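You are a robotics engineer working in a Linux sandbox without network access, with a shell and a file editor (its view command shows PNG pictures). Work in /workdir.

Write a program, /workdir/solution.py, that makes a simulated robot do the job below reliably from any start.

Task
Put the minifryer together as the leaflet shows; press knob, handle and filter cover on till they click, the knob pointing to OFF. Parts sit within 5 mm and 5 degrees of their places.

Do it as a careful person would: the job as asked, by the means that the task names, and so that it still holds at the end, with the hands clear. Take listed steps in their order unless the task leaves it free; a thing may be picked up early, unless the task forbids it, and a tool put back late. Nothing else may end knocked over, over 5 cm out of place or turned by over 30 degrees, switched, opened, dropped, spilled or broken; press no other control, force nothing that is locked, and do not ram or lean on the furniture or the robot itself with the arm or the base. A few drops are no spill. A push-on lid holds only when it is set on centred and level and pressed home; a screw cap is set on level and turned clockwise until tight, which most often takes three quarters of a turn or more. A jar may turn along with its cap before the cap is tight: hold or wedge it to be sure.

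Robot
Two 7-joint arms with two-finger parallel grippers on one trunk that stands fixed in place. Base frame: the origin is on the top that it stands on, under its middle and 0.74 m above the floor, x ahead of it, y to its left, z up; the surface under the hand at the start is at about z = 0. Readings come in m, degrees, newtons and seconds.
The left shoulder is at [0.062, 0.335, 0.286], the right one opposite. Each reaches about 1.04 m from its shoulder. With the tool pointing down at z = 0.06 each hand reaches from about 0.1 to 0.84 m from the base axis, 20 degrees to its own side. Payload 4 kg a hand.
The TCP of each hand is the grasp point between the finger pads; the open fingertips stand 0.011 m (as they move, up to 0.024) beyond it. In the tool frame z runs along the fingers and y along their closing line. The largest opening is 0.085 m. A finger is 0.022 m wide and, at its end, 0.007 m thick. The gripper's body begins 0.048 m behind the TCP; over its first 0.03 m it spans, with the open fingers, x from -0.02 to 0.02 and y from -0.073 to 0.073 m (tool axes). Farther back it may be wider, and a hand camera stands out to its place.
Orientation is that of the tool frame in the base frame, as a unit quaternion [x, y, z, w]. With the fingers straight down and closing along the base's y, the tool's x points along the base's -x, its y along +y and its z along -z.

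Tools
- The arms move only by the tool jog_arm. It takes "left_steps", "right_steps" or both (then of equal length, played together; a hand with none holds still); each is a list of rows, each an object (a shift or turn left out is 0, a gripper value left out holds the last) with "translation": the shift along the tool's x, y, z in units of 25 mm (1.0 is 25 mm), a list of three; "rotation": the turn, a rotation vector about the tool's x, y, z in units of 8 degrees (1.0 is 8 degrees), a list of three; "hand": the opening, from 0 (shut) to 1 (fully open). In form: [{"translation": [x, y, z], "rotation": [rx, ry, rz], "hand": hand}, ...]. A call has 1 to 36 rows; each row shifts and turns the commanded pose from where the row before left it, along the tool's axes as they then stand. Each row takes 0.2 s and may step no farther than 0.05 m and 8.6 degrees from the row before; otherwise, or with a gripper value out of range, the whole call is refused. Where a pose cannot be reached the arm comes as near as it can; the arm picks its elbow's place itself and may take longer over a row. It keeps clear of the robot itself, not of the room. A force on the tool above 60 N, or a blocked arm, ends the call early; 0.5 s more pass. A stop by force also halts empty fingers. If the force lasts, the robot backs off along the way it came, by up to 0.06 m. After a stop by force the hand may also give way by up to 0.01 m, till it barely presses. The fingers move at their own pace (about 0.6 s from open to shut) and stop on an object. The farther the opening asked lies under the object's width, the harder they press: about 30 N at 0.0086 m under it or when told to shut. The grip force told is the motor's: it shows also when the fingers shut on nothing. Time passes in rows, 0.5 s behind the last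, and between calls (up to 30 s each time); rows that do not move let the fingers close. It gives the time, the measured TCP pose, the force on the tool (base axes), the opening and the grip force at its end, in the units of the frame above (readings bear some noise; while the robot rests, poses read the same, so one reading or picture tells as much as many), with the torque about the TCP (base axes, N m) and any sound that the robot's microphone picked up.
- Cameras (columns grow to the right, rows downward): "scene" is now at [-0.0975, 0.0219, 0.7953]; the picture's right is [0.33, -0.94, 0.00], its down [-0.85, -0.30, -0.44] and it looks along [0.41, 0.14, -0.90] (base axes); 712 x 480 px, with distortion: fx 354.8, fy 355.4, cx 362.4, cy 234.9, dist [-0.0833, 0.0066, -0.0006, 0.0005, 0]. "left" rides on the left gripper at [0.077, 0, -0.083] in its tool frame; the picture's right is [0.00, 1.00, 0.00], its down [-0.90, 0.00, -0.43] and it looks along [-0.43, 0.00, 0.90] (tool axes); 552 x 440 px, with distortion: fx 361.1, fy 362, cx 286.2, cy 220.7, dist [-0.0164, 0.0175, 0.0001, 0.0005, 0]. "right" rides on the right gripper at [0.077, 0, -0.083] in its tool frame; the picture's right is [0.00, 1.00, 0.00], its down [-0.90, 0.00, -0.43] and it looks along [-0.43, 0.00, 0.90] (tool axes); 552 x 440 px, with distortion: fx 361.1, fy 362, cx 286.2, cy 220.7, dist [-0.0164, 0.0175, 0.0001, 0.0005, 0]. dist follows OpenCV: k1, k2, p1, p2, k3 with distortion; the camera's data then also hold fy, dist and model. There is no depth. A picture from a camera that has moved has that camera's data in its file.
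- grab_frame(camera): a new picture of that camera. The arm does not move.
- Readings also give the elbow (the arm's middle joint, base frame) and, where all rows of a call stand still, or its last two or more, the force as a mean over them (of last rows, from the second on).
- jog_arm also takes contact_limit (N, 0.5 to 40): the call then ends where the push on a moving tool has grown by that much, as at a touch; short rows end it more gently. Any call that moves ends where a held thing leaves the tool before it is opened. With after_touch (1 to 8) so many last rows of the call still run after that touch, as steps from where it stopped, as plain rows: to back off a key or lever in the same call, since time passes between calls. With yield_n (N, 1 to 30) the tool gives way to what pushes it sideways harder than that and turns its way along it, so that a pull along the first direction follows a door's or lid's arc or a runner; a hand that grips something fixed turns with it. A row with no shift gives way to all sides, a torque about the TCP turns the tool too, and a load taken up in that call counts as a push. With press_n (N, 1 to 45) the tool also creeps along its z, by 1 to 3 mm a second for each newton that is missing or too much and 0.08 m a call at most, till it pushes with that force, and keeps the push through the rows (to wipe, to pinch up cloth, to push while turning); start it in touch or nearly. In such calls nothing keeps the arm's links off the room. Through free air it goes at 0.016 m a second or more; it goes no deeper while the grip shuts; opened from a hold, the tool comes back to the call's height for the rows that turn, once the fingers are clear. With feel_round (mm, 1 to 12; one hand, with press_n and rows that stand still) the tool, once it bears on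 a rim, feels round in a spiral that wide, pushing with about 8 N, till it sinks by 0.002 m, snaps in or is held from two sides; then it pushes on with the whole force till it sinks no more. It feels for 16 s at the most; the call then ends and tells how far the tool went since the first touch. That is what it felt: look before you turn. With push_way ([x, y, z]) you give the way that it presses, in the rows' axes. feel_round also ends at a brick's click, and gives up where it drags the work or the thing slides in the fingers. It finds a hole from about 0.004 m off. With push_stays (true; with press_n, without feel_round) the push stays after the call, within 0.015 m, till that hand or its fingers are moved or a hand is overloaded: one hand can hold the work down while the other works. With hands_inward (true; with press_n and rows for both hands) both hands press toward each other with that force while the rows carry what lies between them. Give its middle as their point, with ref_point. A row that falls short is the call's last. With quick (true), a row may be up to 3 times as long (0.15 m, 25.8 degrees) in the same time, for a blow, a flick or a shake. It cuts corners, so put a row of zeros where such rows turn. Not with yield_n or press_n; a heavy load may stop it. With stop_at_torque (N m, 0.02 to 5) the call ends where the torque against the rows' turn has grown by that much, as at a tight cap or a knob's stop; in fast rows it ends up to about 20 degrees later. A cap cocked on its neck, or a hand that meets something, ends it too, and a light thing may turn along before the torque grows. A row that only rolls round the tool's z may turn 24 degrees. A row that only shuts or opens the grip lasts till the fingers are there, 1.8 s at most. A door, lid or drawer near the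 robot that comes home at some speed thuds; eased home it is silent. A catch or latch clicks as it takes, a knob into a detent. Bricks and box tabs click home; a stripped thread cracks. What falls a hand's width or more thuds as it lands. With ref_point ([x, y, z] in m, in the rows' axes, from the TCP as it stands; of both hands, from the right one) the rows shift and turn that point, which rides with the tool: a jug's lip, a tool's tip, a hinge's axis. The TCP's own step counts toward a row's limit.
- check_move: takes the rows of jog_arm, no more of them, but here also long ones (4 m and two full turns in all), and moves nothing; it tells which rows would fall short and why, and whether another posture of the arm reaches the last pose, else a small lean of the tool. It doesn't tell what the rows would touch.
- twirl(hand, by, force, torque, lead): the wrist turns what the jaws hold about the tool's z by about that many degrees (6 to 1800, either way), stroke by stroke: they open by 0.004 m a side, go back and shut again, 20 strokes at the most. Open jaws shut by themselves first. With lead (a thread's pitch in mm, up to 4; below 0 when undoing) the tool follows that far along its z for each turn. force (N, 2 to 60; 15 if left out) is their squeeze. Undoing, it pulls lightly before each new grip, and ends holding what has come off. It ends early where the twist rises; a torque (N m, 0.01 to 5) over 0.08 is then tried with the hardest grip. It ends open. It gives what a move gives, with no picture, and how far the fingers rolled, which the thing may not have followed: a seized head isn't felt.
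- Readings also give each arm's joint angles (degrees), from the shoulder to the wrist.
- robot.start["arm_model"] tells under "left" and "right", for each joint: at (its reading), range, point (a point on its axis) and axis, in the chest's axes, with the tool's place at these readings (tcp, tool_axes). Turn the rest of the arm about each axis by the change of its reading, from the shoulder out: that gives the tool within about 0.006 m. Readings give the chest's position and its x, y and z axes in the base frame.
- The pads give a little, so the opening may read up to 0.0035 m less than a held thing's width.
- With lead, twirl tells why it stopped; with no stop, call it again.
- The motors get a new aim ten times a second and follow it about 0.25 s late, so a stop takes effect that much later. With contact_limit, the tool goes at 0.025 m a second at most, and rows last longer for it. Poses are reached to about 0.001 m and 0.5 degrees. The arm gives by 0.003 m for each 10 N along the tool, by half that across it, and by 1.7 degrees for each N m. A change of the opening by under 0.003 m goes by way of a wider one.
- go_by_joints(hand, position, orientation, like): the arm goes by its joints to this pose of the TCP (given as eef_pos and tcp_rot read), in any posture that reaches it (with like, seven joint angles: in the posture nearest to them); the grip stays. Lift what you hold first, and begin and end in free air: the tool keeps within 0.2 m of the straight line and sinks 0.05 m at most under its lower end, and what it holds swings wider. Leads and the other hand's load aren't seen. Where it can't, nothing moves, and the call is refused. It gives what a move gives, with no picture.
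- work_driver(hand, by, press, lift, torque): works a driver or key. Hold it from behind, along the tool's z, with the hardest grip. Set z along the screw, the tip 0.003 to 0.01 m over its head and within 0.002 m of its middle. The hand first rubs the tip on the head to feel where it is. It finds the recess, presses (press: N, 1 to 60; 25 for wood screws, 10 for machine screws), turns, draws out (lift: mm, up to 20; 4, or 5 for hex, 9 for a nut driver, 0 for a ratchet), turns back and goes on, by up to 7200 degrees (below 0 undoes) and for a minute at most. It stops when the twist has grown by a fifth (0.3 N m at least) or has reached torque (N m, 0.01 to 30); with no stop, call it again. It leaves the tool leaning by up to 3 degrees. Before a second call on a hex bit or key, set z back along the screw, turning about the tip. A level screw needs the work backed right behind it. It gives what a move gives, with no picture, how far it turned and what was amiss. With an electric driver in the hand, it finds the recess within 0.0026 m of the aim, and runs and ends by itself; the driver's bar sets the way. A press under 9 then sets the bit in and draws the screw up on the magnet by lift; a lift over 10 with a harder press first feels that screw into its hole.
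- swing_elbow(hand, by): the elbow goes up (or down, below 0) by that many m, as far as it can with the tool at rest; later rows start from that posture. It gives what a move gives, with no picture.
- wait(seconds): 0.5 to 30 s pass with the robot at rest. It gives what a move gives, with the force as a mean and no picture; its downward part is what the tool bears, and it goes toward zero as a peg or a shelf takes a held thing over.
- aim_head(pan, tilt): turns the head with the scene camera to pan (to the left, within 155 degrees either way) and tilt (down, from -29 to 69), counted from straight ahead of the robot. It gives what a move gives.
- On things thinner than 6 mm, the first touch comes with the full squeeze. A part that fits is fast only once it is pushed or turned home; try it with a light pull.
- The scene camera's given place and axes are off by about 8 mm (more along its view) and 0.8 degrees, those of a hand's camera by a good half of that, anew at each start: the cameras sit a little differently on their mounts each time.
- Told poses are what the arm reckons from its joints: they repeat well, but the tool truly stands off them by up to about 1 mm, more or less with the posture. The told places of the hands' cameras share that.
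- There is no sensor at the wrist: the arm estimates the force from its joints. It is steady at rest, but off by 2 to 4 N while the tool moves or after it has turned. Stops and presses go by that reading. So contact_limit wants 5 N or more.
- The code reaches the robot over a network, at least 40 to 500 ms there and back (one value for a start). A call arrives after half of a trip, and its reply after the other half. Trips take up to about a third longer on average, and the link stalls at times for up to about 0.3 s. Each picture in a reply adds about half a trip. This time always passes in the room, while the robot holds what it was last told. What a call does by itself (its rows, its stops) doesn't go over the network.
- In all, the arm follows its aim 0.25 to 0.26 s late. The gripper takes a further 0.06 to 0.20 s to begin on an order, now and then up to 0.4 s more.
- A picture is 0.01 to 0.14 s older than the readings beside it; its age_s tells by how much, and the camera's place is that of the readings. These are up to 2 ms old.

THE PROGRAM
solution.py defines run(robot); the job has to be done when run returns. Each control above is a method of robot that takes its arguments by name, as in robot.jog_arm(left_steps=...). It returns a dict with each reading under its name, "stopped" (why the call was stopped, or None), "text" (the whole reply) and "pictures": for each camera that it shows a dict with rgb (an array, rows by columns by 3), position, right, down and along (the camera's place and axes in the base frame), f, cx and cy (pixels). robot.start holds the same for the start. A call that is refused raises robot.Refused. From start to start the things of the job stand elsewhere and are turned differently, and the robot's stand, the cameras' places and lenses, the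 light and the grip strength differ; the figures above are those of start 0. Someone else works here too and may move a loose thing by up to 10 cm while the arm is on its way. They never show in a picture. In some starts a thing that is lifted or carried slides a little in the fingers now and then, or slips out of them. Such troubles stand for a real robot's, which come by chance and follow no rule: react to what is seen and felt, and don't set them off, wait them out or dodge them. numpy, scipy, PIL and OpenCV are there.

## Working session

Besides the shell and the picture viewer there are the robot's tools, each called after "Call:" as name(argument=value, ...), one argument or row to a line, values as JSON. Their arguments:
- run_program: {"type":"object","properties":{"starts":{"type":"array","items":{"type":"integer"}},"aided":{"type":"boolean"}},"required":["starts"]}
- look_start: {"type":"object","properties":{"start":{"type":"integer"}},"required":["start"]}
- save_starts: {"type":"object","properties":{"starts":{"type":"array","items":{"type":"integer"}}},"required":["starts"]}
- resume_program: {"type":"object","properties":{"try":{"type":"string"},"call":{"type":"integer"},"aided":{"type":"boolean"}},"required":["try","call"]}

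Start 0 reads:
t: 0.0
left_eef_pos: [0.4549, 0.0667, 0.3803]
left_tcp_rot: [-0.001, 1.0, 0.0, 0.0]
left_wrist_force: [0.0, 0.0, 0.0]
left_torque: [0.0, 0.0, 0.0]
left_width: 0.0853
left_finger_force: 0.0
left_joint angles: [21.7, 23.9, -20.3, 64.2, 8.1, 93.2, 140.0]
left_elbow: [0.2189, 0.2729, 0.671]
right_eef_pos: [0.4617, -0.2871, 0.3246]
right_tcp_rot: [0.0, 1.0, 0.0, 0.0]
right_wrist_force: [0.0, 0.0, 0.0]
right_torque: [0.0, 0.0, 0.0]
right_width: 0.0853
right_finger_force: 0.1
right_joint angles: [-41.9, 32.7, -80.5, 86.6, 32.2, 87.7, 141.7]
right_elbow: [0.218, -0.486, 0.643]
chest position: [0.0001, 0.0001, 0.286]
chest axes: [[1.0, 0.0004, 0.0], [-0.0004, 1.0, 0.0], [0.0, 0.0, 1.0]]
head pan, tilt: [19.3, 64.2]
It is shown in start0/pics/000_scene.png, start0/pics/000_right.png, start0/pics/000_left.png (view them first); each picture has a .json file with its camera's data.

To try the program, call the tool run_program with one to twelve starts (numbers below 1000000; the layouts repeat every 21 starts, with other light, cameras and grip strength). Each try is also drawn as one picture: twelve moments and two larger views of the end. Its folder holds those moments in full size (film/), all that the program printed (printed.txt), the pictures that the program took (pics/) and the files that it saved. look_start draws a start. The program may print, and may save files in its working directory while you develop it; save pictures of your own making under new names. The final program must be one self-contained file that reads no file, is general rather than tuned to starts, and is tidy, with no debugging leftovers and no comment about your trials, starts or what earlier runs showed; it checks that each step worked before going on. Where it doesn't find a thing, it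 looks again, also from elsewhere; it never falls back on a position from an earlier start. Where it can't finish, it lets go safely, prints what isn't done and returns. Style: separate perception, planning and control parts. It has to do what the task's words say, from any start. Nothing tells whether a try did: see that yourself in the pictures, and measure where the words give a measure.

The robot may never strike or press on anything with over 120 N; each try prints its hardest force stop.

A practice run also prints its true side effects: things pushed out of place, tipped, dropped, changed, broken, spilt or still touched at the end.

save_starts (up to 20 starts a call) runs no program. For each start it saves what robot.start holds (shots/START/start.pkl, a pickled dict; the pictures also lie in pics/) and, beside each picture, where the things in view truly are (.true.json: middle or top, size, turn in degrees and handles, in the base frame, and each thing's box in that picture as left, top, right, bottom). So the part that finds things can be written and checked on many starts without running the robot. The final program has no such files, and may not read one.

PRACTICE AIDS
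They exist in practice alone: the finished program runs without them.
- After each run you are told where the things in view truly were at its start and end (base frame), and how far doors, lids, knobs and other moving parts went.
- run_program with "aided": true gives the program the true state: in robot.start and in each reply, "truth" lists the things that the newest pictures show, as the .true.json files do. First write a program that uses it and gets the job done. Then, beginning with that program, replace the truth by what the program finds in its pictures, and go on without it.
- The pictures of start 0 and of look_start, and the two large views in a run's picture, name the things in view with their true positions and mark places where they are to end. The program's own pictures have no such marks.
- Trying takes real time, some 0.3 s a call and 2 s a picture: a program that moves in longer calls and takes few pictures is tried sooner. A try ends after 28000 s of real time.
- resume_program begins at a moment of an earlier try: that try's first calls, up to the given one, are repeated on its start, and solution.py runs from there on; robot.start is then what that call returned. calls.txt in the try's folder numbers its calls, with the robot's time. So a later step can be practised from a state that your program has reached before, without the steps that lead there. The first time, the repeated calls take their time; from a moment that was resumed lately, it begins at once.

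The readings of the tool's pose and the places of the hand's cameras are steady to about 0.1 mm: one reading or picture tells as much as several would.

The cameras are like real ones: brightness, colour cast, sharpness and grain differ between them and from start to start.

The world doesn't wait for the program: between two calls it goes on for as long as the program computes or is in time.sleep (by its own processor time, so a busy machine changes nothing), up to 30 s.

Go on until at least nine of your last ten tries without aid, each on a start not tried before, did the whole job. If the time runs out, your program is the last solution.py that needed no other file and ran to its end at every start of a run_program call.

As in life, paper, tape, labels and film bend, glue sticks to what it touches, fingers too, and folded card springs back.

```bash
cd /workdir; ls -laR . | head -50; cat start0/pics/*.json; nproc; free -g; python3 -c "import cv2, scipy, numpy; print(cv2.__version__, scipy.__version__, numpy.__version__)"; pip list 2>/dev/null
```

```text
.:
total 16
drwxr-xr-x  4 agent agent 4096 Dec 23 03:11 .
drwxr-xr-x 22 root  root  4096 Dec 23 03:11 ..
drwxr-xr-x  2 agent agent 4096 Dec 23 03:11 pics
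drwxr-xr-x  3 agent agent 4096 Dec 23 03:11 start0

./pics:
total 8
drwxr-xr-x 2 agent agent 4096 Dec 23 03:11 .
drwxr-xr-x 4 agent agent 4096 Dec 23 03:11 ..

./start0:
total 12
drwxr-xr-x 3 agent agent 4096 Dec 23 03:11 .
drwxr-xr-x 4 agent agent 4096 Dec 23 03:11 ..
drwxr-xr-x 2 agent agent 4096 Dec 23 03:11 pics

./start0/pics:
total 1020
drwxr-xr-x 2 agent agent   4096 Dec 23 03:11 .
drwxr-xr-x 3 agent agent   4096 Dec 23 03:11 ..
-rw-r--r-- 1 agent agent    273 Jan  1  1970 000_left.json
-rw-r--r-- 1 agent agent 290492 Jan  1  1970 000_left.png
-rw-r--r-- 1 agent agent    272 Jan  1  1970 000_right.json
-rw-r--r-- 1 agent agent 327097 Jan  1  1970 000_right.png
-rw-r--r-- 1 agent agent    275 Jan  1  1970 000_scene.json
-rw-r--r-- 1 agent agent 404541 Jan  1  1970 000_scene.png
{"position": [0.3783, 0.0665, 0.4631], "right": [-0.0011, 1.0, 0.0017], "down": [0.9022, 0.0003, 0.4312], "along": [0.4312, 0.0019, -0.9023], "f": 361.1, "cx": 286.2, "cy": 220.7, "fy": 362.0, "dist": [-0.0164, 0.0175, 0.0001, 0.0005, 0], "model": "radial", "age_s": 0.025}{"position": [0.3842, -0.2872, 0.4081], "right": [0.0004, 1.0, 0.0019], "down": [0.9019, -0.0012, 0.432], "along": [0.432, 0.0015, -0.9019], "f": 361.1, "cx": 286.2, "cy": 220.7, "fy": 362.0, "dist": [-0.0164, 0.0175, 0.0001, 0.0005, 0], "model": "radial", "age_s": 0.042}{"position": [-0.0975, 0.0219, 0.7953], "right": [0.3315, -0.9434, 0.0], "down": [-0.8491, -0.2984, -0.4358], "along": [0.4112, 0.1445, -0.9], "f": 354.8, "cx": 362.4, "cy": 234.9, "fy": 355.4, "dist": [-0.0833, 0.0066, -0.0006, 0.0005, 0], "model": "radial", "age_s": 0.042}2
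               total        used        free      shared  buff/cache   available
Mem:               3           0           3           0           0           3
Swap:              0           0           0
4.12.0 1.16.1 2.3.5
```

View /workdir/start0/pics/000_scene.png

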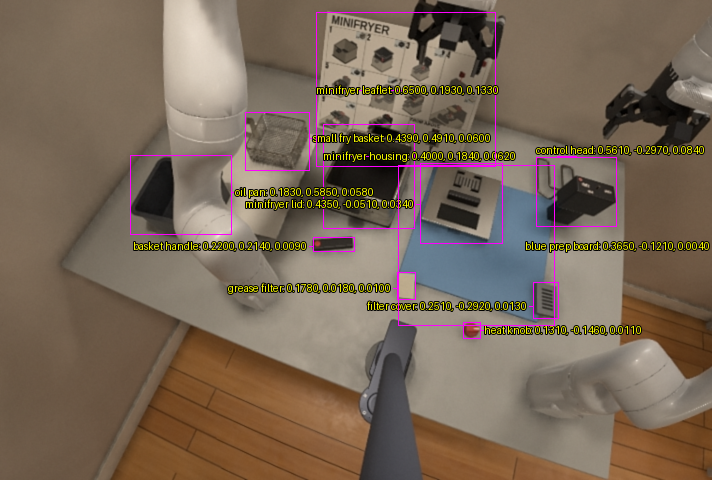

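View /workdir/start0/pics/000_right.png

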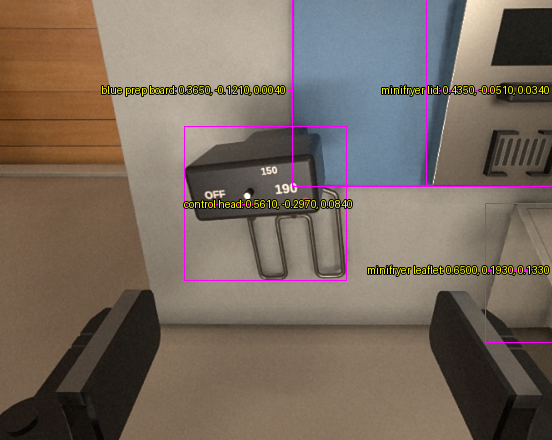

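View /workdir/start0/pics/000_left.png

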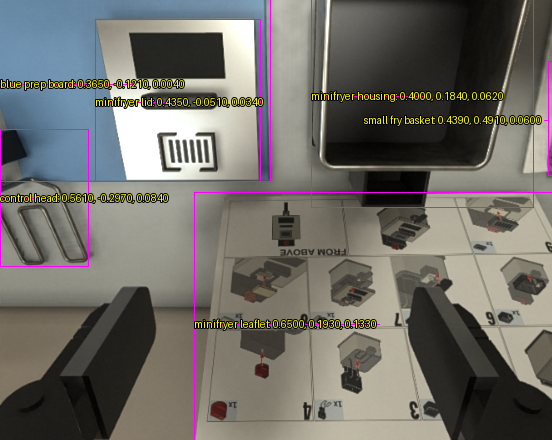

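Call:
save_starts(
  starts=[0,1,2,3,4,5,6,7,8,9,10,11,12,13,14,15,16,17,18,19],
)

```text
shots/0: start.pkl, pics/000_scene.true.json, pics/000_right.true.json, pics/000_left.true.json
shots/1: start.pkl, pics/000_scene.true.json, pics/000_right.true.json, pics/000_left.true.json
shots/2: start.pkl, pics/000_scene.true.json, pics/000_right.true.json, pics/000_left.true.json
shots/3: start.pkl, pics/000_scene.true.json, pics/000_right.true.json, pics/000_left.true.json
shots/4: start.pkl, pics/000_scene.true.json, pics/000_right.true.json, pics/000_left.true.json
shots/5: start.pkl, pics/000_scene.true.json, pics/000_right.true.json, pics/000_left.true.json
shots/6: start.pkl, pics/000_scene.true.json, pics/000_right.true.json, pics/000_left.true.json
shots/7: start.pkl, pics/000_scene.true.json, pics/000_right.true.json, pics/000_left.true.json
shots/8: start.pkl, pics/000_scene.true.json, pics/000_right.true.json, pics/000_left.true.json
shots/9: start.pkl, pics/000_scene.true.json, pics/000_right.true.json, pics/000_left.true.json
shots/10: start.pkl, pics/000_scene.true.json, pics/000_right.true.json, pics/000_left.true.json
shots/11: start.pkl, pics/000_scene.true.json, pics/000_right.true.json, pics/000_left.true.json
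shots/12: start.pkl, pics/000_scene.true.json, pics/000_right.true.json, pics/000_left.true.json
shots/13: start.pkl, pics/000_scene.true.json, pics/000_right.true.json, pics/000_left.true.json
shots/14: start.pkl, pics/000_scene.true.json, pics/000_right.true.json, pics/000_left.true.json
shots/15: start.pkl, pics/000_scene.true.json, pics/000_right.true.json, pics/000_left.true.json
shots/16: start.pkl, pics/000_scene.true.json, pics/000_right.true.json, pics/000_left.true.json
shots/17: start.pkl, pics/000_scene.true.json, pics/000_right.true.json, pics/000_left.true.json
shots/18: start.pkl, pics/000_scene.true.json, pics/000_right.true.json, pics/000_left.true.json
shots/19: start.pkl, pics/000_scene.true.json, pics/000_right.true.json, pics/000_left.true.json
```

```bash
cd /workdir; ls -R shots | head -40; cat shots/0/pics/*scene*.true.json
```

```text
shots:
0
1
10
11
12
13
14
15
16
17
18
19
2
3
4
5
6
7
8
9

shots/0:
pics
start.pkl

shots/0/pics:
000_left.json
000_left.png
000_left.true.json
000_right.json
000_right.png
000_right.true.json
000_scene.json
000_scene.png
000_scene.true.json

shots/1:
pics
start.pkl
{"time_s": 0.0, "things": [{"name": "minifryer housing", "centre": [0.4, 0.184, 0.062], "size": [0.172, 0.265, 0.124], "yaw": -90.0, "tilt": 0, "foot_top_z": [0.0, 0.124], "box": [323, 124, 414, 228]}, {"name": "oil pan", "centre": [0.183, 0.585, 0.058], "size": [0.168, 0.178, 0.1], "yaw": 7.0, "tilt": 0, "foot_top_z": [0.008, 0.108], "box": [130, 155, 231, 234]}, {"name": "control head", "centre": [0.561, -0.297, 0.084], "size": [0.117, 0.199, 0.156], "yaw": 98.0, "tilt": 8, "foot_top_z": [-0.003, 0.172], "box": [536, 157, 616, 226]}, {"name": "small fry basket", "centre": [0.439, 0.491, 0.06], "size": [0.13, 0.187, 0.104], "yaw": -175.0, "tilt": 0, "foot_top_z":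 [0.008, 0.112], "box": [245, 112, 309, 170]}, {"name": "minifryer lid", "centre": [0.435, -0.051, 0.034], "size": [0.168, 0.178, 0.052], "yaw": -90.0, "tilt": 0, "foot_top_z": [0.008, 0.06], "box": [420, 163, 502, 243]}, {"name": "grease filter", "centre": [0.178, 0.018, 0.01], "size": [0.057, 0.037, 0.009], "yaw": 14.0, "tilt": 10, "foot_top_z": [0.0, 0.02], "box": [397, 272, 415, 299]}, {"name": "heat knob", "centre": [0.131, -0.146, 0.011], "size": [0.032, 0.032, 0.022], "yaw": 107.0, "tilt": 0, "foot_top_z": [0.0, 0.022], "box": [463, 322, 480, 338]}, {"name": "basket handle", "centre": [0.22, 0.214, 0.009], "size": [0.026, 0.097, 0.018], "yaw": 25.0, "tilt": 0, "foot_top_z": [0.0, 0.018], "box": [313, 237, 354, 251]}, {"name": "filter cover", "centre": [0.251, -0.292, 0.013], "size": [0.072, 0.052, 0.013], "yaw": -170.0, "tilt": 12, "foot_top_z": [0.0, 0.026], "box": [533, 282, 558, 318]}, {"name": "blue prep board", "centre": [0.365, -0.121, 0.004], "size": [0.33, 0.34, 0.008], "yaw": -90.0, "tilt": 0, "foot_top_z": [0.0, 0.008], "box": [398, 165, 554, 325]}, {"name": "minifryer leaflet", "centre": [0.65, 0.193, 0.133], "size": [0.42, 0.193, 0.265], "yaw": -89.0, "tilt": 0, "foot_top_z": [0.0, 0.265], "box": [316, 12, 495, 166]}]}
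```

Call:
save_starts(
  starts=[20,21,22,23,24,25,26,27,28,29,30,31,32,33,34,35,36,37,38,39],
)

```text
shots/20: start.pkl, pics/000_scene.true.json, pics/000_right.true.json, pics/000_left.true.json
shots/21: start.pkl, pics/000_scene.true.json, pics/000_right.true.json, pics/000_left.true.json
shots/22: start.pkl, pics/000_scene.true.json, pics/000_right.true.json, pics/000_left.true.json
shots/23: start.pkl, pics/000_scene.true.json, pics/000_right.true.json, pics/000_left.true.json
shots/24: start.pkl, pics/000_scene.true.json, pics/000_right.true.json, pics/000_left.true.json
shots/25: start.pkl, pics/000_scene.true.json, pics/000_right.true.json, pics/000_left.true.json
shots/26: start.pkl, pics/000_scene.true.json, pics/000_right.true.json, pics/000_left.true.json
shots/27: start.pkl, pics/000_scene.true.json, pics/000_right.true.json, pics/000_left.true.json
shots/28: start.pkl, pics/000_scene.true.json, pics/000_right.true.json, pics/000_left.true.json
shots/29: start.pkl, pics/000_scene.true.json, pics/000_right.true.json, pics/000_left.true.json
shots/30: start.pkl, pics/000_scene.true.json, pics/000_right.true.json, pics/000_left.true.json
shots/31: start.pkl, pics/000_scene.true.json, pics/000_right.true.json, pics/000_left.true.json
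shots/32: start.pkl, pics/000_scene.true.json, pics/000_right.true.json, pics/000_left.true.json
shots/33: start.pkl, pics/000_scene.true.json, pics/000_right.true.json, pics/000_left.true.json
shots/34: start.pkl, pics/000_scene.true.json, pics/000_right.true.json, pics/000_left.true.json
shots/35: start.pkl, pics/000_scene.true.json, pics/000_right.true.json, pics/000_left.true.json
shots/36: start.pkl, pics/000_scene.true.json, pics/000_right.true.json, pics/000_left.true.json
shots/37: start.pkl, pics/000_scene.true.json, pics/000_right.true.json, pics/000_left.true.json
shots/38: start.pkl, pics/000_scene.true.json, pics/000_right.true.json, pics/000_left.true.json
shots/39: start.pkl, pics/000_scene.true.json, pics/000_right.true.json, pics/000_left.true.json
```

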